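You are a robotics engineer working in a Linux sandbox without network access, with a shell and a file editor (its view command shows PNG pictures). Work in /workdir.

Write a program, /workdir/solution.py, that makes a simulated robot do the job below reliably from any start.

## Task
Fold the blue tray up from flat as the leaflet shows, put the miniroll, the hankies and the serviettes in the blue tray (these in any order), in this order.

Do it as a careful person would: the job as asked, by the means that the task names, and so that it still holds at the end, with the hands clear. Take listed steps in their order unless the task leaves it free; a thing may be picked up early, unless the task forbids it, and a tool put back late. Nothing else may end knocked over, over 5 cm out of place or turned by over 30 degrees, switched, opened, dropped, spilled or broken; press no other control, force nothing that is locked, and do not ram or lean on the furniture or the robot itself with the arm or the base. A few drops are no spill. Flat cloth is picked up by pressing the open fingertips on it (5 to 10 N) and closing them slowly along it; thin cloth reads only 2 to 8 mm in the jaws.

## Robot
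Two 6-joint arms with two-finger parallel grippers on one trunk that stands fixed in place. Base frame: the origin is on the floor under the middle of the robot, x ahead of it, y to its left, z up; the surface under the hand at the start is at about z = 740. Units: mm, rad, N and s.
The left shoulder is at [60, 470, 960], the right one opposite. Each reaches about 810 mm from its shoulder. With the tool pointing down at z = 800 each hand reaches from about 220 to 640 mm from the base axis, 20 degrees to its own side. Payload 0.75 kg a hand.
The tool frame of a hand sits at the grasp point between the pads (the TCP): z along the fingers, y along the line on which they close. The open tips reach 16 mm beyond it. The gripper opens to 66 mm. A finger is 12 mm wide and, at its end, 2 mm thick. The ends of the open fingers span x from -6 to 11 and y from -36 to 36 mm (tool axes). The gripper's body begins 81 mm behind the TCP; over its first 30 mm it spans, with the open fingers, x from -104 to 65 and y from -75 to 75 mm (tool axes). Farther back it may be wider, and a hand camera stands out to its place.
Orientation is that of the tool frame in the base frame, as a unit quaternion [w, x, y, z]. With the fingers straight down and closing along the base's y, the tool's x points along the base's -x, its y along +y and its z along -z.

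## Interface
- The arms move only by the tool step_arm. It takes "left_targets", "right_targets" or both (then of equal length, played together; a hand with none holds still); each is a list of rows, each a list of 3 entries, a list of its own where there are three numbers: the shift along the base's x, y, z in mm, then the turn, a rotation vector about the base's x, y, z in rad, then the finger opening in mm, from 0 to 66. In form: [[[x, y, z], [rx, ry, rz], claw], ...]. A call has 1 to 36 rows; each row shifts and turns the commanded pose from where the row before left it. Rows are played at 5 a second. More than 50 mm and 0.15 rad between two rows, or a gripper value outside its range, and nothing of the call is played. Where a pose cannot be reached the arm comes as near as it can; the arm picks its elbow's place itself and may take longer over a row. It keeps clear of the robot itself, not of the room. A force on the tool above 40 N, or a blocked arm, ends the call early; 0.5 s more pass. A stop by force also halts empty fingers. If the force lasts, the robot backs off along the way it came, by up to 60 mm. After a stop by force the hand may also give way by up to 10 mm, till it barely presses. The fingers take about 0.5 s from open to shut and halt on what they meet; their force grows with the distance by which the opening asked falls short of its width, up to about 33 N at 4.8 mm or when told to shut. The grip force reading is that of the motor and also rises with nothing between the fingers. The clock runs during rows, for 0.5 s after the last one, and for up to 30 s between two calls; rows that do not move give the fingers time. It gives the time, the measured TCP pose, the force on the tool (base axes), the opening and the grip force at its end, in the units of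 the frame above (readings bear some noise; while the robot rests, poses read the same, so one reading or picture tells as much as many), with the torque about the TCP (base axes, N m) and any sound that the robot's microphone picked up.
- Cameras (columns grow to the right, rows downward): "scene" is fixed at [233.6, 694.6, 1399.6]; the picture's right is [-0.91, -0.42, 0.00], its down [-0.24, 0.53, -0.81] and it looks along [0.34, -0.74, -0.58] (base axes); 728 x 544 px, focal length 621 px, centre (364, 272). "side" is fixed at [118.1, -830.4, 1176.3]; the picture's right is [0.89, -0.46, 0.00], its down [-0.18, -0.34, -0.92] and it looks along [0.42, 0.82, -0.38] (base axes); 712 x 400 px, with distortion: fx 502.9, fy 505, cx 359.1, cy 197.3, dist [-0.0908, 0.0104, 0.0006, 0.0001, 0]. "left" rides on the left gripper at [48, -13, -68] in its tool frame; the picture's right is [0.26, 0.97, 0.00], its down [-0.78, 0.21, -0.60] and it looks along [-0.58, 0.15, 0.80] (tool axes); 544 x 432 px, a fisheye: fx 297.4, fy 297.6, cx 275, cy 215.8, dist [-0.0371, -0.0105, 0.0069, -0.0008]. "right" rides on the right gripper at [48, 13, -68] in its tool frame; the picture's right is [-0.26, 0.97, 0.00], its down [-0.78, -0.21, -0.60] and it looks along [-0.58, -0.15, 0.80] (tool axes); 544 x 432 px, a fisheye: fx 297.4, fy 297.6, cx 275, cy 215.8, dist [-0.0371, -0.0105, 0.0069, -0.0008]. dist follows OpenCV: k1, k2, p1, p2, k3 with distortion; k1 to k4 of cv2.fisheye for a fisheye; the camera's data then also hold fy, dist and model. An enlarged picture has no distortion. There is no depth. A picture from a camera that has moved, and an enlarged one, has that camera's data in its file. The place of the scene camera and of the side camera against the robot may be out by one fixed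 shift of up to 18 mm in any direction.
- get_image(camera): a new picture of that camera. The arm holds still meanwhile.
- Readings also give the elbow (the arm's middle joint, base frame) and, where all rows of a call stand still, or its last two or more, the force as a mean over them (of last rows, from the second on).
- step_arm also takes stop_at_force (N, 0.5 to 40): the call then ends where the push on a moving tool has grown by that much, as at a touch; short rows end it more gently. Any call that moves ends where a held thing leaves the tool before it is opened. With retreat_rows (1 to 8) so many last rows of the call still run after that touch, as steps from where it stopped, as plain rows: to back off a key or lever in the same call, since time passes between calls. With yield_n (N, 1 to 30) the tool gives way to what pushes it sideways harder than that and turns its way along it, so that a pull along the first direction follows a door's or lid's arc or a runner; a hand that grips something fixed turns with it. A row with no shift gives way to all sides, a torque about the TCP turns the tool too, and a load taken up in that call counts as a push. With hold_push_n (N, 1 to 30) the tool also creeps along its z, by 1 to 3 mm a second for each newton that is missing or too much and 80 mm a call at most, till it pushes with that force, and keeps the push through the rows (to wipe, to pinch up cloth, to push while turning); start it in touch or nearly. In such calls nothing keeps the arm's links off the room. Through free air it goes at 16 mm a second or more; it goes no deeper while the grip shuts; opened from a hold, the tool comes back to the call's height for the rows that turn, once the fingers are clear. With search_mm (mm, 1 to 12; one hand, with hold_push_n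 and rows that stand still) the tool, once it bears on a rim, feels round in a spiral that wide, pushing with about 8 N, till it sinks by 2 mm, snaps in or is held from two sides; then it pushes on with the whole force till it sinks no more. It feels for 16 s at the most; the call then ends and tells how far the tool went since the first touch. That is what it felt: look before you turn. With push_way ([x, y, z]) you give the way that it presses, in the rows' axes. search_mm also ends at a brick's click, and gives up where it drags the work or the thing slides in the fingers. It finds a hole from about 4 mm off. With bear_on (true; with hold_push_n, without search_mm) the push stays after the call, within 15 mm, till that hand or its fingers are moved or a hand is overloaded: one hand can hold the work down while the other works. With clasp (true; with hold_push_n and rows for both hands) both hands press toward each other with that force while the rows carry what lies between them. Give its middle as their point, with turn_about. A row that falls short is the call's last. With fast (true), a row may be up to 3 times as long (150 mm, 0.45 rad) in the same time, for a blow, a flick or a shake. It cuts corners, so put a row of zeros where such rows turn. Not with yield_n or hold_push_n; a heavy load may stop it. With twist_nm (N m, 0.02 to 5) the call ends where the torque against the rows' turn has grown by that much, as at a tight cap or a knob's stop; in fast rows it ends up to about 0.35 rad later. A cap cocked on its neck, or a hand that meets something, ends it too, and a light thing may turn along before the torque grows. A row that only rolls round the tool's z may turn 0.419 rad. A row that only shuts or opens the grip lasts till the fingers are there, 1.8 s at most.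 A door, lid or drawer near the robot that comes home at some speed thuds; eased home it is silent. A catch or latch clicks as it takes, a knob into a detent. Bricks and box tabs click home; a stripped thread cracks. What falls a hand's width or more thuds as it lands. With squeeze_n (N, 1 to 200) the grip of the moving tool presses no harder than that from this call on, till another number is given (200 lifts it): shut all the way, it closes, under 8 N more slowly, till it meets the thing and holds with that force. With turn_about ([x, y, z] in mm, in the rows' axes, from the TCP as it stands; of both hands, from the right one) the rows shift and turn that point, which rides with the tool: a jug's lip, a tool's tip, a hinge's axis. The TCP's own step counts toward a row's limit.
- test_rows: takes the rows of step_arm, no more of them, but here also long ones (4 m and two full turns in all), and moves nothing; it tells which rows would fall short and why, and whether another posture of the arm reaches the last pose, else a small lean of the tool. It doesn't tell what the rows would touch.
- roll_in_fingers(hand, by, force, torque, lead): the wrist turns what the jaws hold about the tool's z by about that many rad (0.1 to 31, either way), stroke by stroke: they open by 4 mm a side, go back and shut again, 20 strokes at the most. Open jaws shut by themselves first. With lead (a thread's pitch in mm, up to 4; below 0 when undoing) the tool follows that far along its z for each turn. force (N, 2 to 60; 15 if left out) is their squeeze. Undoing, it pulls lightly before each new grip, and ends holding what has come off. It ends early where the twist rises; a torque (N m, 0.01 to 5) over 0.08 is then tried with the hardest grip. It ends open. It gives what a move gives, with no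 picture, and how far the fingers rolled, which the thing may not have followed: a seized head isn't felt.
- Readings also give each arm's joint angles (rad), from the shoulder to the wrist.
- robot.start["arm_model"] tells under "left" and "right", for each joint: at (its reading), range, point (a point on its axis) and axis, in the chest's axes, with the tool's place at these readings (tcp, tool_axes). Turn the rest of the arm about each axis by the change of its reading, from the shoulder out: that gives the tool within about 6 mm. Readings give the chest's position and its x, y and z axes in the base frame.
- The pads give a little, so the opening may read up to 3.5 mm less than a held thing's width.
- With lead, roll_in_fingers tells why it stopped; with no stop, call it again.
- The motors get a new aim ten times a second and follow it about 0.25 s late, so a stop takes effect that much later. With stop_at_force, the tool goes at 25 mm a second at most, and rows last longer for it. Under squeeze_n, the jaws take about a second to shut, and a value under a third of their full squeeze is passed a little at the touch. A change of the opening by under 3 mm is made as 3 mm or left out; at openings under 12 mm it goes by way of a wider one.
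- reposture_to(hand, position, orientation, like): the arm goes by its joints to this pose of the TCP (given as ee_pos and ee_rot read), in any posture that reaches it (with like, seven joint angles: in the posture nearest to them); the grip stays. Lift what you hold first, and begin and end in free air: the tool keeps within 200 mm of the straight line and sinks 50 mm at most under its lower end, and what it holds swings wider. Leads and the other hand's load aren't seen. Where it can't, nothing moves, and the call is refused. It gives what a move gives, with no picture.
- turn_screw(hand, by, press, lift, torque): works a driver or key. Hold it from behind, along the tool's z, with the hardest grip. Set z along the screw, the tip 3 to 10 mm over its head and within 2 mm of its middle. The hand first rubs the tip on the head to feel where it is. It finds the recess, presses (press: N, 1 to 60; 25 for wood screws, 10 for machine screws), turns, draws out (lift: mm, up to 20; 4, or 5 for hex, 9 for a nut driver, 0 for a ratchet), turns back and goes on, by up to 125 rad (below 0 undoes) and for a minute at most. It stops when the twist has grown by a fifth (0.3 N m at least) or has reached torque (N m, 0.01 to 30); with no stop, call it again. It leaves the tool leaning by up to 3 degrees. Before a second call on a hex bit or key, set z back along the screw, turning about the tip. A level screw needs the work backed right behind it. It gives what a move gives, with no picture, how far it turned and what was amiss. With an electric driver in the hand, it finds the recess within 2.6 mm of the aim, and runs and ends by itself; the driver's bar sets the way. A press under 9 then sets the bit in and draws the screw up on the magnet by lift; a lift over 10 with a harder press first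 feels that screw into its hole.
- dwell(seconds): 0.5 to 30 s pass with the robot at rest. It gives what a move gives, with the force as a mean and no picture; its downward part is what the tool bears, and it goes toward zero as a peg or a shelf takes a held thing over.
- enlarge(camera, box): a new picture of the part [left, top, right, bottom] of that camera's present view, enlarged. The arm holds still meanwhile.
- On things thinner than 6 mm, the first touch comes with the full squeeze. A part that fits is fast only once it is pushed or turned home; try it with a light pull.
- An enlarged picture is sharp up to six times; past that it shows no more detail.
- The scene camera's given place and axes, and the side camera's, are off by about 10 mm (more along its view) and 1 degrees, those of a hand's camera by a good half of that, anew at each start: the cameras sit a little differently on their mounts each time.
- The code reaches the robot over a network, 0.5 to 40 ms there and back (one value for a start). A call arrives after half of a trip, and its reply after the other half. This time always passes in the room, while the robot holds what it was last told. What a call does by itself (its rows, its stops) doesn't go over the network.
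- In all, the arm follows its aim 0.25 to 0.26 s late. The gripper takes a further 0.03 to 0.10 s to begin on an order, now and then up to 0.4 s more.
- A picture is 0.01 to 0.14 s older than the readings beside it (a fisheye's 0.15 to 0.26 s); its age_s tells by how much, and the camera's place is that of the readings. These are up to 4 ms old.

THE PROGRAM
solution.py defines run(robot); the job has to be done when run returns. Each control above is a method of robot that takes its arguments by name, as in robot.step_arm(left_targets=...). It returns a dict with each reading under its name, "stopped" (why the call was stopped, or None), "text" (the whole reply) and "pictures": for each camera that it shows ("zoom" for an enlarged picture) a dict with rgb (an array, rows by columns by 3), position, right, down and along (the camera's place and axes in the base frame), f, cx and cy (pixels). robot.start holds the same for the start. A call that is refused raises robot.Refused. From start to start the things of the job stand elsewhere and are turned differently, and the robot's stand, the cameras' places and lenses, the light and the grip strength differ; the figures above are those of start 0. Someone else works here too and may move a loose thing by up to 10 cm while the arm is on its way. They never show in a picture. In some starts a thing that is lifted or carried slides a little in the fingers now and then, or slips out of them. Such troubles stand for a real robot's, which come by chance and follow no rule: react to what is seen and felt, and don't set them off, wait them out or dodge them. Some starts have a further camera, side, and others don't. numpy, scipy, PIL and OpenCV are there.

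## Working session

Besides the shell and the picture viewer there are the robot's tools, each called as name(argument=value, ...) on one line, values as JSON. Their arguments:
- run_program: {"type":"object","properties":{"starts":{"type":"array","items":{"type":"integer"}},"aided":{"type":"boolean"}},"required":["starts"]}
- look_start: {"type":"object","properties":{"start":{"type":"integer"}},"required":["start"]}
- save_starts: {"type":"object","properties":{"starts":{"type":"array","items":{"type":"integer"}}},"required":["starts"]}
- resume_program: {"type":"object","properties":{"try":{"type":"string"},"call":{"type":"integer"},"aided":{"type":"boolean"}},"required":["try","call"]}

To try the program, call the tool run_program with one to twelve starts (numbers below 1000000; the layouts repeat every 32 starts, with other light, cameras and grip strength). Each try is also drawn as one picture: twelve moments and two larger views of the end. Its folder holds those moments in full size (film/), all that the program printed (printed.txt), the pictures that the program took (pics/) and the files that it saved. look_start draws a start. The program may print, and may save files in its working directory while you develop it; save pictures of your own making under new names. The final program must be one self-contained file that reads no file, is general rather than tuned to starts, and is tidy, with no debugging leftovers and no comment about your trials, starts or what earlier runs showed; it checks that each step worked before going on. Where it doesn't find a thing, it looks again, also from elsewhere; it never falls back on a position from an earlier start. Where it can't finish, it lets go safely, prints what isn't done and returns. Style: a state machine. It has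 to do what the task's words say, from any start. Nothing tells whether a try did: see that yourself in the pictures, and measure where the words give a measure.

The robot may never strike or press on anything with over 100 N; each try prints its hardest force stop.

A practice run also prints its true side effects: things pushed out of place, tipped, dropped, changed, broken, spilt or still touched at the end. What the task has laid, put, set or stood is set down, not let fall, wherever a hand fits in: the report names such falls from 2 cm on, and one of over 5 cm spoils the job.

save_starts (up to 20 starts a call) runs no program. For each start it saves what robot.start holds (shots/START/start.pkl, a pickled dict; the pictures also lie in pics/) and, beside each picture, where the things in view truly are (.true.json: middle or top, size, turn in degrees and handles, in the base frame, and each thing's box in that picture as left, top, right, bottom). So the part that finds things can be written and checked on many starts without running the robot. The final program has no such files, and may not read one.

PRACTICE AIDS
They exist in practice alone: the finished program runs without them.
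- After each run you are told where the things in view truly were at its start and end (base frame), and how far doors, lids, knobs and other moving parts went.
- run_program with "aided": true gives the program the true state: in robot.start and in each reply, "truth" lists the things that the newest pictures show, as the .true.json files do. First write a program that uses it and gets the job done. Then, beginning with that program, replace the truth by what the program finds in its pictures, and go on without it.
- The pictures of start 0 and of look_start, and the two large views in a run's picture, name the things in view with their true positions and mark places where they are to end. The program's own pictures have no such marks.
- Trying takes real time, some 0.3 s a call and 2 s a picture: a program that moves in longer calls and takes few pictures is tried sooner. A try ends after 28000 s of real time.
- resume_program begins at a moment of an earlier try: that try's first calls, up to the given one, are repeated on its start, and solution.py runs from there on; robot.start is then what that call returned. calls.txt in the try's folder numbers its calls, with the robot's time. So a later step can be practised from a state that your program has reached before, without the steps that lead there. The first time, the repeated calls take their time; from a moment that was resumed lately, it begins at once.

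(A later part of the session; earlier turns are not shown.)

```bash
cd /workdir && cat src/c_things.py; sed -n 68,92p src/b_see.py; cat dev/std.sh dev/s.sh dev/g.sh dev/b.sh
```

```text
# ---------------------------------------------------------------- things and table

class Thing:
    """A pack or the roll: x, y, yaw of its length, and its size as it now rests."""

    def __init__(self, name, colour, size, is_round=False):
        self.name, self.colour, self.is_round = name, colour, is_round
        a, b, c = size
        self.rests = [(a, b, c), (c, b, a)] if is_round else [(a, b, c), (a, c, b), (b, c, a)]
        self.size = size
        self.state = np.zeros(3)
        self.lift = 0.0
        self.known = False

    @property
    def upright(self):
        return self.size[2] > self.size[0]

    def at(self, along=0.0, height=0.0):
        return np.r_[self.state[:2], TABLE + height] + level(self.state[2]) * along

    def hull(self):
        if self.is_round:
            angles = np.arange(12) * np.pi / 6
            points = np.array([(np.cos(a), np.sin(a), end) for a in angles for end in (-1, 1)])
            points = points if self.upright else points[:, ::-1]
        else:
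            points = np.array(list(itertools.product((-1, 1), repeat=3)))
        return self.at(0, self.lift + self.size[2] / 2) + (points * self.size / 2) @ turn(Z * self.state[2]).T

    def discs(self):
        """Circles that cover it in plan, each as x, y, radius and height."""
        length, width, height = self.size
        offsets = np.linspace(-1, 1, 3) * (length - width) / 2
        return [(*self.at(along)[:2], width * (0.5 if self.is_round else 0.65), height) for along in offsets]

    def covered(self, picture, layers, grow=0):
        """How much (mm2) of each layer lies under its outline, grown by `grow` mm."""
        scale = picture.mm_per_pixel(self.at())
        points = self.hull()
        points += np.sign(points - points.mean(0)) * grow
        outline = cv2.convexHull(picture.project(points).astype(np.float32))[:, 0]
        low = np.clip(outline.min(0), 0, picture.shape[::-1]).astype(int)
        high = np.clip(outline.max(0) + 2, 0, picture.shape[::-1]).astype(int)
        if (high <= low).any() or (self.at() - picture.position) @ picture.axes[:, 2] < 40:
            return np.zeros(len(layers))
        mask = np.zeros((high - low)[::-1], np.uint8)
        cv2.fillConvexPoly(mask, np.rint((outline - low) * 16).astype(np.int32), 1, shift=4)
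        window = np.s_[low[1]:high[1], low[0]:high[0]]
        return np.array([np.count_nonzero(mask & layer[window]) for layer in layers]) * scale ** 2

    def overlap(self, pictures):
        return sum(self.covered(picture, (picture.paint[self.colour], picture.label, picture.wood, picture.blue))
                   @ (1, 0.5, -1, -0.4) for picture in pictures)

    def shown_in(self, picture):
        """Whether it fills its outline as it should, with the table or the tray round it."""
        layers = (picture.paint[self.colour], picture.label, picture.wood, picture.blue,
                  np.ones(picture.shape, bool))
        paint, label, wood, _, whole = inner = self.covered(picture, layers)
        stray, _, *ground, ring = self.covered(picture, layers, 10) - inner
        return (paint > 400 and paint + label > max(0.4 * whole, 1800) and wood < 0.3 * whole
                and stray < 0.15 * ring and sum(ground) > 0.45 * ring)

    def gone_from(self, pictures):
        """Whether bare table shows where it was."""
        wood, whole = sum(self.covered(picture, (picture.wood, np.ones(picture.shape, bool))) for picture in pictures)
        return wood > max(0.33 * whole, 1500)

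    def fit(self, pictures):
        """Tries each way of resting, first widely and then about the best place; the present way is favoured."""
        usual = self.size
        for spread, yaws in ((50, (0, 60, 120)), (25, (0, 90))):
            home, found = self.state.copy(), []
            for self.size, yaw in itertools.product(self.rests, rad(yaws)):
                self.state = home + [0, 0, yaw]
                climb(self.state, np.array([spread, spread, rad(40)]), lambda: self.overlap(pictures), 3)
                score = self.overlap(pictures)
                found.append((score + 0.2 * abs(score) * (self.size == usual), self.size, self.state))
            _, self.size, self.state = max(found, key=lambda entry: entry[0])
        climb(self.state, np.array([12, 12, rad(15)]), lambda: self.overlap(pictures), 4)

    def find_in_hand(self, picture, underside, way):
        """How far it sits off its place in the jaws: along the level `way`, and upward."""
        def score():
            self.state = np.r_[(underside + way * miss[0])[:2], np.arctan2(way[1], way[0])]
            self.lift = underside[2] - TABLE + miss[1]
            return self.overlap([picture]) / picture.mm_per_pixel(self.at()) ** 2

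        miss = np.zeros(2)
        climb(miss, np.array([36, 15]), score, 5, loyalty=300)
        self.lift = 0.0
        return miss

    def find(self, pictures, area):
        """Looks for it in an area of the map; where no picture shows it well, nothing changes."""
        size = self.size
        found = [(-np.inf, self.state, size)]
        votes = sum(picture.at(picture.paint[self.colour], picture.project(MAP + Z * 25), False)
                    for picture in pictures)
        votes = ndimage.gaussian_filter(1.0 * votes * area, 3.5)
        while votes.max() > 0.03:
            self.state, self.size = np.r_[MAP.reshape(-1, 3)[votes.argmax(), :2], 0], size
            votes[away_from(self.at()) < 110] = 0
            near = [picture for picture in pictures
                    if 300 < self.covered(picture, [picture.paint[self.colour]], 40)[0] < 9000]
            if near:
                self.fit(near)
            if area.flat[away_from(self.at()).argmin()] and any(self.shown_in(picture) for picture in near):
                found.append((self.overlap(near), self.state, self.size))
        score, self.state, self.size = max(found, key=lambda entry: entry[0])
        return score > 0


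class Table:
    """Where the pictures show the table's top: its front edge, and what stands on it."""

    def __init__(self, pictures, tray):
        middle = np.array(MAP.shape[:2]) // 2
        plan = np.split(tray.rim(Z * 1e4)[0] - MAP[tuple(middle)], PANEL_STARTS)
        self.seen = footprint(plan, middle)[:len(MAP), :MAP.shape[1]] > 0
        solid = lambda mask: ndimage.binary_opening(ndimage.binary_closing(mask), iterations=4)
        fronts = np.zeros(len(MAP))
        for picture in [picture for picture in pictures if not picture.glaring] or pictures:
            pixels = picture.project(MAP)
            wood, floor = (picture.at(layer, pixels, False) for layer in (picture.wood, picture.floor))
            self.seen |= wood
            begins = floor[:-5] & floor[1:-4] & wood[3:-2] & wood[4:-1] & wood[5:]
            # A camera before the edge takes the table's front face for its top.
            fronts[2:-3] += begins.sum(1) * np.where(MAP[2:-3, 0, 0] < picture.position[0], 1, 0.3)
        self.seen = solid(self.seen)
        self.edge = MAP[ndimage.gaussian_filter1d(fronts, 1)[:44].argmax(), 0, 0]
        self.within = (ndimage.binary_fill_holes(ndimage.binary_dilation(self.seen, iterations=5))
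                       & (MAP[..., 0] > self.edge) & (np.minimum(*map(away_from, SHOULDER.values())) < 790))

    def clutter(self, things):
        """Circles (x, y, radius, height) round the rim of whatever else stands on the table."""
        for thing in things:
            if thing.known:
                self.seen |= away_from(thing.at()) < 90
        blocked = ndimage.binary_opening(~self.seen & (MAP[..., 0] > self.edge + 40), iterations=3)
        rim = blocked & ~ndimage.binary_erosion(blocked, border_value=1)
        return [(x, y, 5, 200) for x, y in np.unique(np.round(MAP[rim][:, :2] / 20), axis=0) * 20]

    def free_spot(self, thing, others, trays, shoulder):
        """A bare spot within easy reach, far from the tray's places and near the thing."""
        room = np.min([ndimage.distance_transform_edt(self.seen) * CELL - 70, MAP[..., 0] - self.edge - 75,
                       130 - abs(away_from(shoulder) - 410), *(away_from(other.at()) - 135 for other in others)], 0)
        apart = np.min([away_from(tray.at(0, y, 0)) for tray in trays for y in (-200, 0, 200)], 0)
        score = 10 * np.minimum(room, 0) + np.minimum(apart, 240) - 0.2 * away_from(thing.at())
        return MAP.reshape(-1, 3)[score.argmax()]
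        return self.cover([cv2.convexHull(outline.astype(np.float32))[:, 0] for outline in outlines]) == 0

    def sort_against_table(self, light):
        """Masks for wood, wrappers and labels, judged against the table's own colour."""
        pixels = self.project(MAP[20:70, 20:150])
        on_table = self.at(self.warm, pixels, False)
        tint, cast, shade, peak = (
            np.median(self.at(layer, pixels)[on_table]) if on_table.sum() > 30 else usual
            for layer, usual in ((self.cool, -0.6), (self.green, 0.04), (light, 130), (self.bright, 170)))
        cool, green, lit = self.cool - tint, self.green - cast, self.bright > 25
        self.glaring = peak > 230
        self.warm &= (self.cool < 0.65 * tint) | (self.bright > 0.7 * peak)
        self.paint = {
            "orange": (self.bright > 60) & ((cool < -0.9) | (cool < 0.1) & (green + 0.13 * cool < -0.075)),
            "green": lit & (cool > 0.2) & (green > 0.13 + 0.12 * cool),
            "purple": lit & (self.cool > 0.1) & (green < -0.13)}
        self.wood = (lit & (self.cool < 0.6 * tint) & (abs(green + 0.13 * cool) < 0.055)
                     & ~self.paint["orange"])
        self.floor = lit & (abs(self.cool) < -0.6 * tint) & self.clear
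        self.label = (self.cool > 0.55 * tint) & (self.cool < 0.26) & (light > shade)

    def place(self, slack):
        """Works out where the camera truly was, from the errors as now known and its arm's slack."""
        position, axes = self.given
        self.slack, self.mount = slack, np.eye(3)
#!/bin/bash
/workdir/dev/b.sh "spy.t>900 or job.tries['recovering from a jolt or a slip']>4 or max([0]+[v for k,v in job.tries.items() if str(k)[:4] in ('crea','rais','fold','clos')])>3" "$@"
#!/bin/bash
# s.sh RUN: short summary of each try of a run
for d in /workdir/runs/$1*; do echo "== $(basename $d)"; python3 - $d/log.txt <<'PY'
import sys,re
o=[];last=None;n=0
for l in open(sys.argv[1]):
    m=re.match(r'(\d+) t(\d+) w(\d+) STATE (\w+) ?(.*)',l)
    k=None
    if m:
        c,t,w,s,r=m.groups(); r=re.sub(r"[ '()]|None|\.0",'',r.replace('  ',' ')) if s!='drag' else re.sub(r'\s+',' ',r).replace('.0','').strip()
        if s=='approach' and not r.startswith('drag'): k=c+':'+r.replace('crease','c').replace('left','L').replace('right','R').replace('wall,wall','wall').replace('ear,ear','ear').replace('end,inner','end')
        elif s in('drag','recover','fetch','pull','set_aside','search','finish') or s=='survey' and c!='0': k=c+':'+s.upper()+r
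    elif '!!' in l:
        k='CLICK' if 'click' in l else 'OUT' if 'out of reach' in l else '!!'+l.strip()[3:110]
    elif 'Traceback' in l: k='TRACEBACK'
    if k:
        if k==last: n+=1; o[-1]=k+'x%d'%n
        else: o.append(k); n=1
        last=k
print(' '.join(o),'| t',t,'w',w)
PY
done
#!/bin/bash
# g.sh FROM TO RUN[_startN]: compact log between call numbers
f=$(ls -d /workdir/runs/${3:-}* | tail -1); awk -v a=${1:-0} -v b=${2:-9999} '{n=($1 ~ /^[0-9]+$/)?$1+0:n} n>=a && n<=b' $f/log.txt | sed -E 's/ +/ /g; s/\[ /[/g; s/ \(the readings are.*//; s/the force on the tool passed its limit at//' | cut -c1-${W:-190}
#!/bin/bash
# b.sh final | b.sh [STOP_AT lambda] [checkpoint file]
cd /workdir; cat src/*.py > solution.py
if [ "$1" != final ]; then
  cat dev/wrap.py >> solution.py
  [ -n "$1" ] && echo "STOP_AT = lambda job, name, spy: $1" >> solution.py
  [ -n "$2" ] && echo "RESUME = '$(cat $2)'" >> solution.py
  [ -n "$3" ] && echo "PATCH = '''$3'''" >> solution.py
fi
python3 -c "import ast;ast.parse(open('solution.py').read())" && wc -l solution.py
```

```bash
cd /workdir && dev/std.sh
```

```text
1927 solution.py
```

run_program(starts=[118,81,99], aided=true)

```text
start 118: the program ran to its end; ended at 601 s after 401 calls; force stops 0; side effects: none; picture: runs/069_start118/film.png
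truly, at the start (base frame, mm): blue tray middle [451.0, 1.0, 741.0], turned -105.0 degrees; miniroll middle [695.0, 284.0, 789.0], turned -131.0 degrees; blue tray inside top [455.0, 0.0, 743.0], turned -105.0 degrees; hankies middle [646.0, -346.0, 753.0], turned -166.0 degrees; serviettes middle [429.0, -381.0, 758.0], turned 102.0 degrees; blue tray right inner wall middle [396.0, -201.0, 741.0], turned to 0.0 degrees (shut 90.0, open 0.0); blue tray right wall top middle [405.0, -168.0, 741.0], turned to 0.0 degrees (shut 90.0, open 0.0); blue tray front wall middle [356.0, 27.0, 741.0], turned to 0.0 degrees (shut 90.0, open 0.0); blue tray right outer wall middle [414.0, -134.0, 741.0], turned to 0.0 degrees (shut 90.0, open 0.0); blue tray right front ear middle [322.0, -104.0, 741.0], turned to 0.0 degrees (shut 90.0, open 0.0); blue tray left front ear middle [392.0, 156.0, 741.0], turned to 0.0 degrees (shut 90.0, open 0.0); blue tray right back ear middle [509.0, -154.0, 741.0], turned to 0.0 degrees (shut 90.0, open 0.0); blue tray left outer wall middle [487.0, 136.0, 741.0], turned to 0.0 degrees (shut 90.0, open 0.0); blue tray left wall top middle [496.0, 170.0, 741.0], turned to 0.0 degrees (shut 90.0, open 0.0); blue tray left inner wall middle [505.0, 203.0, 741.0], turned to 0.0 degrees (shut 90.0, open 0.0); blue tray back wall middle [546.0, -24.0, 741.0], turned to 0.0 degrees (shut 90.0, open 0.0)
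truly, at the end (base frame, mm): blue tray middle [415.0, -20.0, 741.0], turned -87.0 degrees; miniroll middle [415.0, 39.0, 792.0], turned -166.0 degrees; blue tray inside top [419.0, -20.0, 743.0], turned -87.0 degrees; hankies middle [416.0, -19.0, 756.0], turned -178.0 degrees; serviettes middle [419.0, -90.0, 761.0], turned 8.0 degrees; blue tray right wall top middle [421.0, -125.0, 805.0], turned to 83.6 degrees (shut 90.0, open 0.0); blue tray left wall top middle [409.0, 85.0, 805.0], turned to 83.7 degrees (shut 90.0, open 0.0); blue tray right front ear middle [384.0, -127.0, 772.0], turned to 89.6 degrees (shut 90.0, open 0.0); blue tray left front ear middle [372.0, 83.0, 772.0], turned to 89.6 degrees (shut 90.0, open 0.0); blue tray right outer wall middle [421.0, -129.0, 773.0], turned to 89.6 degrees (shut 90.0, open 0.0); blue tray left outer wall middle [409.0, 88.0, 773.0], turned to 89.6 degrees (shut 90.0, open 0.0); blue tray right inner wall middle [421.0, -121.0, 774.0], turned to 95.7 degrees (shut 90.0, open 0.0); blue tray left inner wall middle [409.0, 81.0, 774.0], turned to 95.6 degrees (shut 90.0, open 0.0); blue tray right back ear middle [458.0, -123.0, 772.0], turned to 89.6 degrees (shut 90.0, open 0.0); blue tray left back ear middle [446.0, 87.0, 772.0], turned to 89.6 degrees (shut 90.0, open 0.0); blue tray front wall middle [348.0, -24.0, 773.0], turned to 89.4 degrees (shut 90.0, open 0.0)
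truly, parts that move: blue tray right inner wall turns from 90 (shut) to 0 (open) degrees: 0 at the start, 0 to 109.2 on the way, 95.7 at the end; blue tray right wall top turns from 90 (shut) to 0 (open) degrees: 0 at the start, -0.6 to 98.6 on the way, 83.6 at the end; blue tray front wall turns from 90 (shut) to 0 (open) degrees: 0 at the start, 0 to 148.1 on the way, 89.4 at the end; blue tray right outer wall turns from 90 (shut) to 0 (open) degrees: 0 at the start, -0.1 to 90.5 on the way, 89.6 at the end; blue tray right front ear turns from 90 (shut) to 0 (open) degrees: 0 at the start, -32.3 to 157.6 on the way, 89.6 at the end; blue tray left front ear turns from 90 (shut) to 0 (open) degrees: 0 at the start, -32.3 to 156.6 on the way, 89.6 at the end; blue tray right back ear turns from 90 (shut) to 0 (open) degrees: 0 at the start, -65.7 to 159.6 on the way, 89.6 at the end; blue tray left outer wall turns from 90 (shut) to 0 (open) degrees: 0 at the start, -0.1 to 90.5 on the way, 89.6 at the end
The tray is folded; the miniroll, the hankies and the serviettes are in it.
t 600.6 calls 401 pics 131 {'sliding the tray': 3}

start 81: the program ran to its end; ended at 561 s after 374 calls; force stops 0; side effects: none; picture: runs/069_start81/film.png
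truly, at the start (base frame, mm): blue tray middle [427.0, -16.0, 741.0], turned -104.0 degrees; miniroll middle [496.0, 332.0, 789.0], turned -109.0 degrees; blue tray inside top [430.0, -17.0, 743.0], turned -104.0 degrees; hankies middle [578.0, -409.0, 753.0], turned -67.0 degrees; serviettes middle [298.0, -332.0, 758.0], turned -175.0 degrees; blue tray right inner wall middle [376.0, -219.0, 741.0], turned to 0.0 degrees (shut 90.0, open 0.0); blue tray right wall top middle [384.0, -186.0, 741.0], turned to 0.0 degrees (shut 90.0, open 0.0); blue tray right outer wall middle [393.0, -152.0, 741.0], turned to 0.0 degrees (shut 90.0, open 0.0); blue tray right front ear middle [300.0, -124.0, 741.0], turned to 0.0 degrees (shut 90.0, open 0.0); blue tray right back ear middle [488.0, -171.0, 741.0], turned to 0.0 degrees (shut 90.0, open 0.0); blue tray front wall middle [331.0, 7.0, 741.0], turned to 0.0 degrees (shut 90.0, open 0.0); blue tray left front ear middle [365.0, 138.0, 741.0], turned to 0.0 degrees (shut 90.0, open 0.0); blue tray left outer wall middle [460.0, 120.0, 741.0], turned to 0.0 degrees (shut 90.0, open 0.0); blue tray back wall middle [522.0, -40.0, 741.0], turned to 0.0 degrees (shut 90.0, open 0.0); blue tray left wall top middle [469.0, 153.0, 741.0], turned to 0.0 degrees (shut 90.0, open 0.0); blue tray left inner wall middle [477.0, 187.0, 741.0], turned to 0.0 degrees (shut 90.0, open 0.0)
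truly, at the end (base frame, mm): blue tray middle [378.0, -20.0, 741.0], turned -90.0 degrees; miniroll middle [382.0, 39.0, 792.0], turned -144.0 degrees; blue tray inside top [382.0, -20.0, 743.0], turned -90.0 degrees; hankies middle [379.0, -18.0, 756.0], turned -1.0 degrees; serviettes middle [380.0, -90.0, 761.0], turned -176.0 degrees; blue tray left wall top middle [378.0, 85.0, 805.0], turned to 80.4 degrees (shut 90.0, open 0.0); blue tray right wall top middle [377.0, -125.0, 805.0], turned to 82.3 degrees (shut 90.0, open 0.0); blue tray right front ear middle [340.0, -125.0, 772.0], turned to 89.6 degrees (shut 90.0, open 0.0); blue tray left front ear middle [342.0, 86.0, 772.0], turned to 89.6 degrees (shut 90.0, open 0.0); blue tray right outer wall middle [377.0, -128.0, 773.0], turned to 89.6 degrees (shut 90.0, open 0.0); blue tray left outer wall middle [379.0, 89.0, 773.0], turned to 89.6 degrees (shut 90.0, open 0.0); blue tray left inner wall middle [378.0, 82.0, 775.0], turned to 98.9 degrees (shut 90.0, open 0.0); blue tray right inner wall middle [377.0, -121.0, 774.0], turned to 97.0 degrees (shut 90.0, open 0.0); blue tray left back ear middle [415.0, 85.0, 772.0], turned to 89.6 degrees (shut 90.0, open 0.0); blue tray right back ear middle [414.0, -125.0, 772.0], turned to 89.6 degrees (shut 90.0, open 0.0); blue tray front wall middle [311.0, -19.0, 773.0], turned to 89.3 degrees (shut 90.0, open 0.0)
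truly, parts that move: blue tray right inner wall turns from 90 (shut) to 0 (open) degrees: 0 at the start, 0 to 110.6 on the way, 97 at the end; blue tray right wall top turns from 90 (shut) to 0 (open) degrees: 0 at the start, -0.6 to 98.5 on the way, 82.3 at the end; blue tray right outer wall turns from 90 (shut) to 0 (open) degrees: 0 at the start, -0.1 to 90.5 on the way, 89.6 at the end; blue tray right front ear turns from 90 (shut) to 0 (open) degrees: 0 at the start, -37.5 to 158.6 on the way, 89.6 at the end; blue tray right back ear turns from 90 (shut) to 0 (open) degrees: 0 at the start, -12.9 to 158.3 on the way, 89.6 at the end; blue tray front wall turns from 90 (shut) to 0 (open) degrees: 0 at the start, 0 to 149.3 on the way, 89.3 at the end; blue tray left front ear turns from 90 (shut) to 0 (open) degrees: 0 at the start, -37.5 to 155.9 on the way, 89.6 at the end; blue tray left outer wall turns from 90 (shut) to 0 (open) degrees: 0 at the start, -0.1 to 90.5 on the way, 89.6 at the end
The tray is folded; the miniroll, the hankies and the serviettes are in it.
t 561.0 calls 374 pics 116 {'sliding the tray': 2}

start 99: the program ran to its end; ended at 576 s after 395 calls; force stops 2, the hardest at 40 N; side effects: none; picture: runs/069_start99/film.png
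truly, at the start (base frame, mm): blue tray middle [433.0, -99.0, 741.0], turned -66.0 degrees; miniroll middle [480.0, 353.0, 789.0], turned -98.0 degrees; blue tray inside top [437.0, -97.0, 743.0], turned -66.0 degrees; hankies middle [690.0, -423.0, 753.0], turned -12.0 degrees; serviettes middle [432.0, -401.0, 758.0], turned 129.0 degrees; blue tray left wall top middle [362.0, 61.0, 741.0], turned to 0.0 degrees (shut 90.0, open 0.0); blue tray left outer wall middle [376.0, 29.0, 741.0], turned to 0.0 degrees (shut 90.0, open 0.0); blue tray left inner wall middle [348.0, 92.0, 741.0], turned to 0.0 degrees (shut 90.0, open 0.0); blue tray left front ear middle [290.0, -15.0, 741.0], turned to 0.0 degrees (shut 90.0, open 0.0); blue tray right front ear middle [400.0, -261.0, 741.0], turned to 0.0 degrees (shut 90.0, open 0.0); blue tray left back ear middle [467.0, 64.0, 741.0], turned to 0.0 degrees (shut 90.0, open 0.0); blue tray right inner wall middle [519.0, -290.0, 741.0], turned to 0.0 degrees (shut 90.0, open 0.0); blue tray right wall top middle [505.0, -258.0, 741.0], turned to 0.0 degrees (shut 90.0, open 0.0); blue tray right outer wall middle [491.0, -227.0, 741.0], turned to 0.0 degrees (shut 90.0, open 0.0); blue tray front wall middle [344.0, -139.0, 741.0], turned to 0.0 degrees (shut 90.0, open 0.0); blue tray back wall middle [523.0, -59.0, 741.0], turned to 0.0 degrees (shut 90.0, open 0.0)
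truly, at the end (base frame, mm): blue tray middle [396.0, -31.0, 741.0], turned -93.0 degrees; miniroll middle [397.0, 33.0, 792.0], turned -134.0 degrees; blue tray inside top [400.0, -31.0, 743.0], turned -93.0 degrees; hankies middle [398.0, -27.0, 756.0], turned -3.0 degrees; serviettes middle [397.0, -103.0, 761.0], turned 178.0 degrees; blue tray left wall top middle [401.0, 74.0, 805.0], turned to 84.1 degrees (shut 90.0, open 0.0); blue tray right wall top middle [390.0, -136.0, 805.0], turned to 82.1 degrees (shut 90.0, open 0.0); blue tray left front ear middle [365.0, 76.0, 772.0], turned to 89.6 degrees (shut 90.0, open 0.0); blue tray right front ear middle [353.0, -134.0, 772.0], turned to 89.6 degrees (shut 90.0, open 0.0); blue tray left outer wall middle [402.0, 77.0, 773.0], turned to 89.6 degrees (shut 90.0, open 0.0); blue tray right outer wall middle [390.0, -139.0, 773.0], turned to 89.6 degrees (shut 90.0, open 0.0); blue tray left inner wall middle [401.0, 70.0, 774.0], turned to 95.3 degrees (shut 90.0, open 0.0); blue tray right inner wall middle [390.0, -132.0, 774.0], turned to 97.1 degrees (shut 90.0, open 0.0); blue tray left back ear middle [438.0, 72.0, 772.0], turned to 89.6 degrees (shut 90.0, open 0.0); blue tray right back ear middle [427.0, -138.0, 772.0], turned to 89.6 degrees (shut 90.0, open 0.0); blue tray front wall middle [329.0, -27.0, 773.0], turned to 89.3 degrees (shut 90.0, open 0.0)
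truly, parts that move: blue tray left wall top turns from 90 (shut) to 0 (open) degrees: 0 at the start, -0.6 to 98.5 on the way, 84.1 at the end; blue tray left outer wall turns from 90 (shut) to 0 (open) degrees: 0 at the start, -0.1 to 90.5 on the way, 89.6 at the end; blue tray left inner wall turns from 90 (shut) to 0 (open) degrees: 0 at the start, -0.1 to 110 on the way, 95.3 at the end; blue tray left front ear turns from 90 (shut) to 0 (open) degrees: 0 at the start, -46 to 157.5 on the way, 89.6 at the end; blue tray right front ear turns from 90 (shut) to 0 (open) degrees: 0 at the start, -46 to 155.6 on the way, 89.6 at the end; blue tray left back ear turns from 90 (shut) to 0 (open) degrees: 0 at the start, -64.5 to 159.5 on the way, 89.6 at the end; blue tray right inner wall turns from 90 (shut) to 0 (open) degrees: 0 at the start, -0.1 to 111.3 on the way, 97.1 at the end; blue tray right wall top turns from 90 (shut) to 0 (open) degrees: 0 at the start, -0.8 to 99.6 on the way, 82.1 at the end
The tray is folded; the miniroll, the hankies and the serviettes are in it.
t 576.2 calls 395 pics 125 {"creasing ('wall', -1)": 2, 'recovering from a jolt or a slip': 2, 'sliding the tray': 2}
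```

```bash
cd /workdir; dev/s.sh 069
```

```text
== 069_start118
25:c,inner,-1,R 48:c,inner,1,L 80:DRAG[410 40 -25] 85:c,wall,-1,L 108:c,wall,1,R 133:wall,1,R 152:wall,-1,L 171:ear,-1,1,L 189:ear,1,-1,R 214:DRAG[ 400 0 5] 219:ear,-1,-1,R 236:ear,1,1,L 254:end,1,L CLICK 285:end,-1,R CLICK 329:DRAG[410 -20 5] 334:FETCHserviettes 355:FETCHhankies 376:FETCHminiroll 397:FINISH | t 594 w 1107
== 069_start81
25:c,wall,1,R 48:c,inner,-1,R 66:c,inner,1,L 97:DRAG[390 -10 10] 102:c,wall,-1,R 125:wall,-1,R 151:DRAG[380 -10 0] 156:wall,1,R 174:ear,-1,-1,R 192:ear,1,-1,R 204:ear,-1,1,L 222:ear,1,1,L 234:end,1,L CLICK 269:end,-1,R CLICK 306:FETCHserviettes 328:FETCHhankies 349:FETCHminiroll 370:FINISH | t 554 w 1063
== 069_start99
25:c,wall,-1,R !!stopped in row 1 (right hand): the force on the tool passed its limit at 40 N (the readings are from after  36:RECOVER 42:c,wall,-1,R 65:c,inner,-1,R 90:DRAG[390 -10 10] 95:c,wall,1,L !!stopped in row 2 (right hand): the force on the tool passed its limit at 40 N (the readings are from after  114:RECOVER 120:c,inner,1,L 144:wall,1,L 163:wall,-1,R 182:ear,-1,-1,R 200:ear,1,-1,R 212:ear,1,1,L 237:DRAG[390 -20 -5] 242:ear,-1,1,L 259:end,1,L CLICK 290:end,-1,R CLICK 327:FETCHserviettes 349:FETCHhankies 370:FETCHminiroll 391:FINISH | t 570 w 1090
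```

View /workdir/runs/069_start99/film.png

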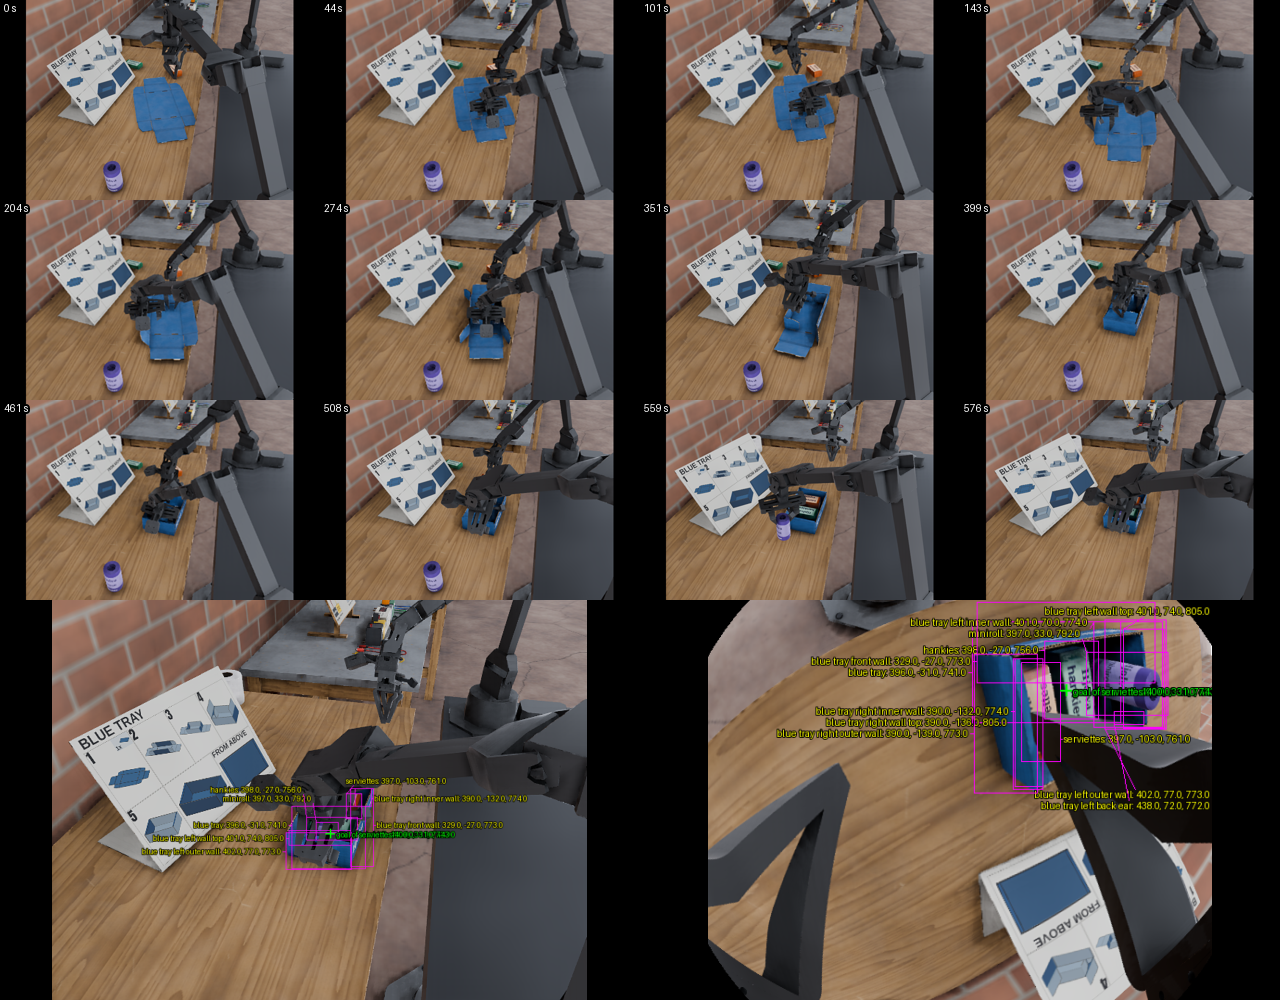

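```bash
cd /workdir; dev/g.sh 25 42 069_start99; dev/g.sh 95 120 069_start99
```

```text
25 t22 w67 STATE decide 
25 t22 w68 STATE approach ('crease', ('wall', -1), 'right') 
 26 t33 travel l[-0.5 88.8 134.3] lag[-0.5 0.8 -0.7] r0.3 F[1 -1 3] q0.2 w24.0 r[-101.1 -81.2 135.4] lag[0.5 -0.2 0.4] r0.3 F[-6 -2 -1] q0.2 w66.0
 SEE tray [434.9 -101.7 24.5] err [1.9 -2.7 0.5] agree [(90, 0), (39, 0), (36, 0)] | h[6 -3] | s[3 -3] | m[0 -1]
 30 t35 press l[1.0 87.7 30.6] lag[1.0 -0.3 -0.7] r0.2 F[0 -2 3] q0.2 w24.0
 31 t37 press l[-0.0 88.2 2.9] lag[-0.0 0.2 2.7] r0.3 F[-1 7 21] q0.3 w24.0 p8
 32 t39 descend r[-136.1 -83.9 26.1] lag[-1.6 1.1 1.1] r0.5 F[1 1 2] q0.2 w66.0
 33 t40 descend r[-135.3 -84.6 7.0] lag[-0.8 0.4 -1.0] r0.2 F[1 0 3] q0.2 w66.0
33 t40 w88 STATE crease 
 34 t40 crease r[-136.7 -85.2 3.7] lag[-2.2 -0.2 -1.3] r0.2 F[-1 0 4] q0.2 w66.0
 35 t42 crease r[-104.8 -85.6 3.4] lag[-3.2 -0.6 2.8] r0.6 F[-5 -2 38] q1.5 w66.0 p12
 !! stopped in row 1 (right hand):  40 N
 36 t43 crease r[-104.9 -85.5 3.4] lag[0.0 0.0 0.0] r0.0 F[4 1 6] q0.5 w66.0
36 t43 w94 STATE recover 
 37 t44 open_hands l[0.1 87.3 3.7] lag[0.0 -0.6 0.7] r0.2 F[0 -5 -1] q0.2 w34.0 r[-105.0 -85.5 3.5] lag[-0.1 0.0 0.1] r0.0 F[3 1 4] q0.5 w66.0
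 38 t46 rise l[-0.5 89.6 131.7] lag[-0.6 2.1 -3.3] r0.5 F[0 -1 -5] q0.2 w34.0 r[-105.5 -81.9 133.0] lag[-0.6 -0.4 -2.0] r0.1 F[1 1 -5] q0.2 w66.0
 39 t50 travel l[-60.2 216.4 166.2] lag[-0.2 1.4 -3.8] r0.5 F[2 -7 -3] q0.1 w66.0 r[-60.4 -215.6 168.7] lag[-0.4 -0.6 -1.3] r0.5 F[-7 1 -1] q0.2 w66.0
 SEE tray [436.1 -103.8 24.4] err [1.1 -2.8 0.4] agree [(93, 0), (68, 0), (65, 0)] | h[6 -3] | s[3 -3] | m[0 -1]
42 t50 w106 STATE judge 
42 t50 w106 STATE decide 
42 t50 w106 STATE approach ('crease', ('wall', -1), 'right') 
95 t121 w247 STATE decide 
95 t121 w247 STATE approach ('crease', ('wall', 1), 'left') 
 96 t125 travel r[0.3 -88.3 134.0] lag[0.3 -0.3 -1.0] r0.4 F[0 1 3] q0.2 w24.0 l[98.9 92.9 135.4] lag[0.2 0.2 0.4] r0.2 F[-6 9 0] q0.1 w65.6
 SEE tray [393.1 -17.5 11.5] err [0.1 -2.5 0.5] fw=14/14 riw=15/13 agree [(79, 0), (46, 0), (14, 0)] | h[6 -3] | s[3 -3] | m[0 -1]
 100 t127 press r[0.4 -88.6 32.2] lag[0.4 -0.6 1.0] r0.3 F[2 1 3] q0.2 w24.0
 101 t129 press r[0.5 -87.5 5.1] lag[0.5 0.5 4.9] r0.3 F[-9 -5 28] q0.2 w23.8 p8
 102 t130 descend l[136.3 85.8 25.7] lag[1.8 0.8 0.7] r0.4 F[1 -1 3] q0.2 w65.6
 103 t131 descend l[134.7 85.8 8.1] lag[0.2 0.8 0.1] r0.2 F[1 -1 3] q0.2 w65.6
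103 t131 w262 STATE crease 
 104 t132 crease l[133.3 87.4 1.0] lag[-1.2 2.4 -4.0] r0.5 F[-6 10 3] q0.0 w65.6 fw=14 riw=15
 105 t134 crease l[102.7 85.7 2.1] lag[1.1 0.7 1.5] r0.9 F[1 -2 32] q0.8 w64.2 p12 fw=14 riw=15
 106 t135 crease l[101.8 85.8 2.0] lag[0.2 0.8 1.4] r0.8 F[3 -5 16] q0.3 w65.0 p12 fw=14 riw=15
 107 t136 crease l[101.7 86.0 1.6] lag[0.1 1.0 1.0] r0.7 F[2 -4 16] q0.3 w65.0 p12 fw=14 riw=15
 108 t136 crease l[101.6 86.0 1.3] lag[-0.0 1.0 0.7] r0.6 F[4 -5 15] q-0.1 w65.0 p12 fw=14 riw=15
 109 t137 crease l[101.6 86.1 1.3] lag[0.0 1.1 0.7] r0.6 F[3 -5 16] q-0.2 w65.0 p12 fw=14 riw=15
 110 t143 crease l[101.5 86.0 1.2] lag[-0.1 1.0 0.6] r0.5 F[3 -3 17] q-0.7 w63.0 p13 fw=14 riw=15
 111 t144 crease l[70.0 86.0 2.6] lag[1.4 1.0 0.8] r0.5 F[12 -9 14] q-0.5 w63.0 p14 fw=14 riw=15
 112 t146 crease l[68.4 86.9 2.7] lag[-0.2 1.9 0.9] r2.3 F[12 -8 15] q-0.5 w60.0 p14 fw=14 bw=20 riw=15
 113 t147 crease l[68.5 86.9 2.9] lag[-0.2 1.9 1.0] r2.0 F[4 0 20] q-0.7 w59.2 p9 fw=14 bw=40 riw=15
 !! stopped in row 2 (right hand):  40 N
 114 t148 crease l[69.3 87.2 2.2] lag[0.0 0.0 0.0] r0.0 F[0 -3 -1] q0.1 w55.2 fw=14 bw=10 riw=15
114 t148 w296 STATE recover 
 115 t149 open_hands l[72.3 87.7 5.2] lag[3.0 0.5 3.0] r0.2 F[0 3 1] q0.2 w65.0 r[1.7 -86.9 6.1] lag[0.4 0.3 0.8] r0.0 F[-2 0 1] q0.1 w34.0
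 116 t151 rise l[93.9 92.6 135.6] lag[0.1 0.8 0.6] r0.3 F[1 0 -4] q0.2 w65.2 r[1.8 -87.9 133.2] lag[0.2 -0.9 -1.8] r0.4 F[1 1 -4] q0.2 w34.0
 117 t155 travel l[-59.4 215.6 167.8] lag[0.6 0.6 -2.2] r0.4 F[4 -6 0] q0.1 w65.2 r[-61.0 -215.3 167.3] lag[-1.0 -0.3 -2.7] r0.2 F[8 1 -2] q0.2 w64.0
 SEE tray [393.5 -15.2 13.1] err [1.5 -2.2 0.1] fw=14/14 bw=11/11 riw=15/13 agree [(83, 0), (64, 0), (63, 0)] | h[6 -3] | s[3 -3] | m[0 -1]
120 t155 w309 STATE judge 
120 t155 w309 STATE decide 
120 t155 w309 STATE approach ('crease', ('inner', 1), 'left') 
```

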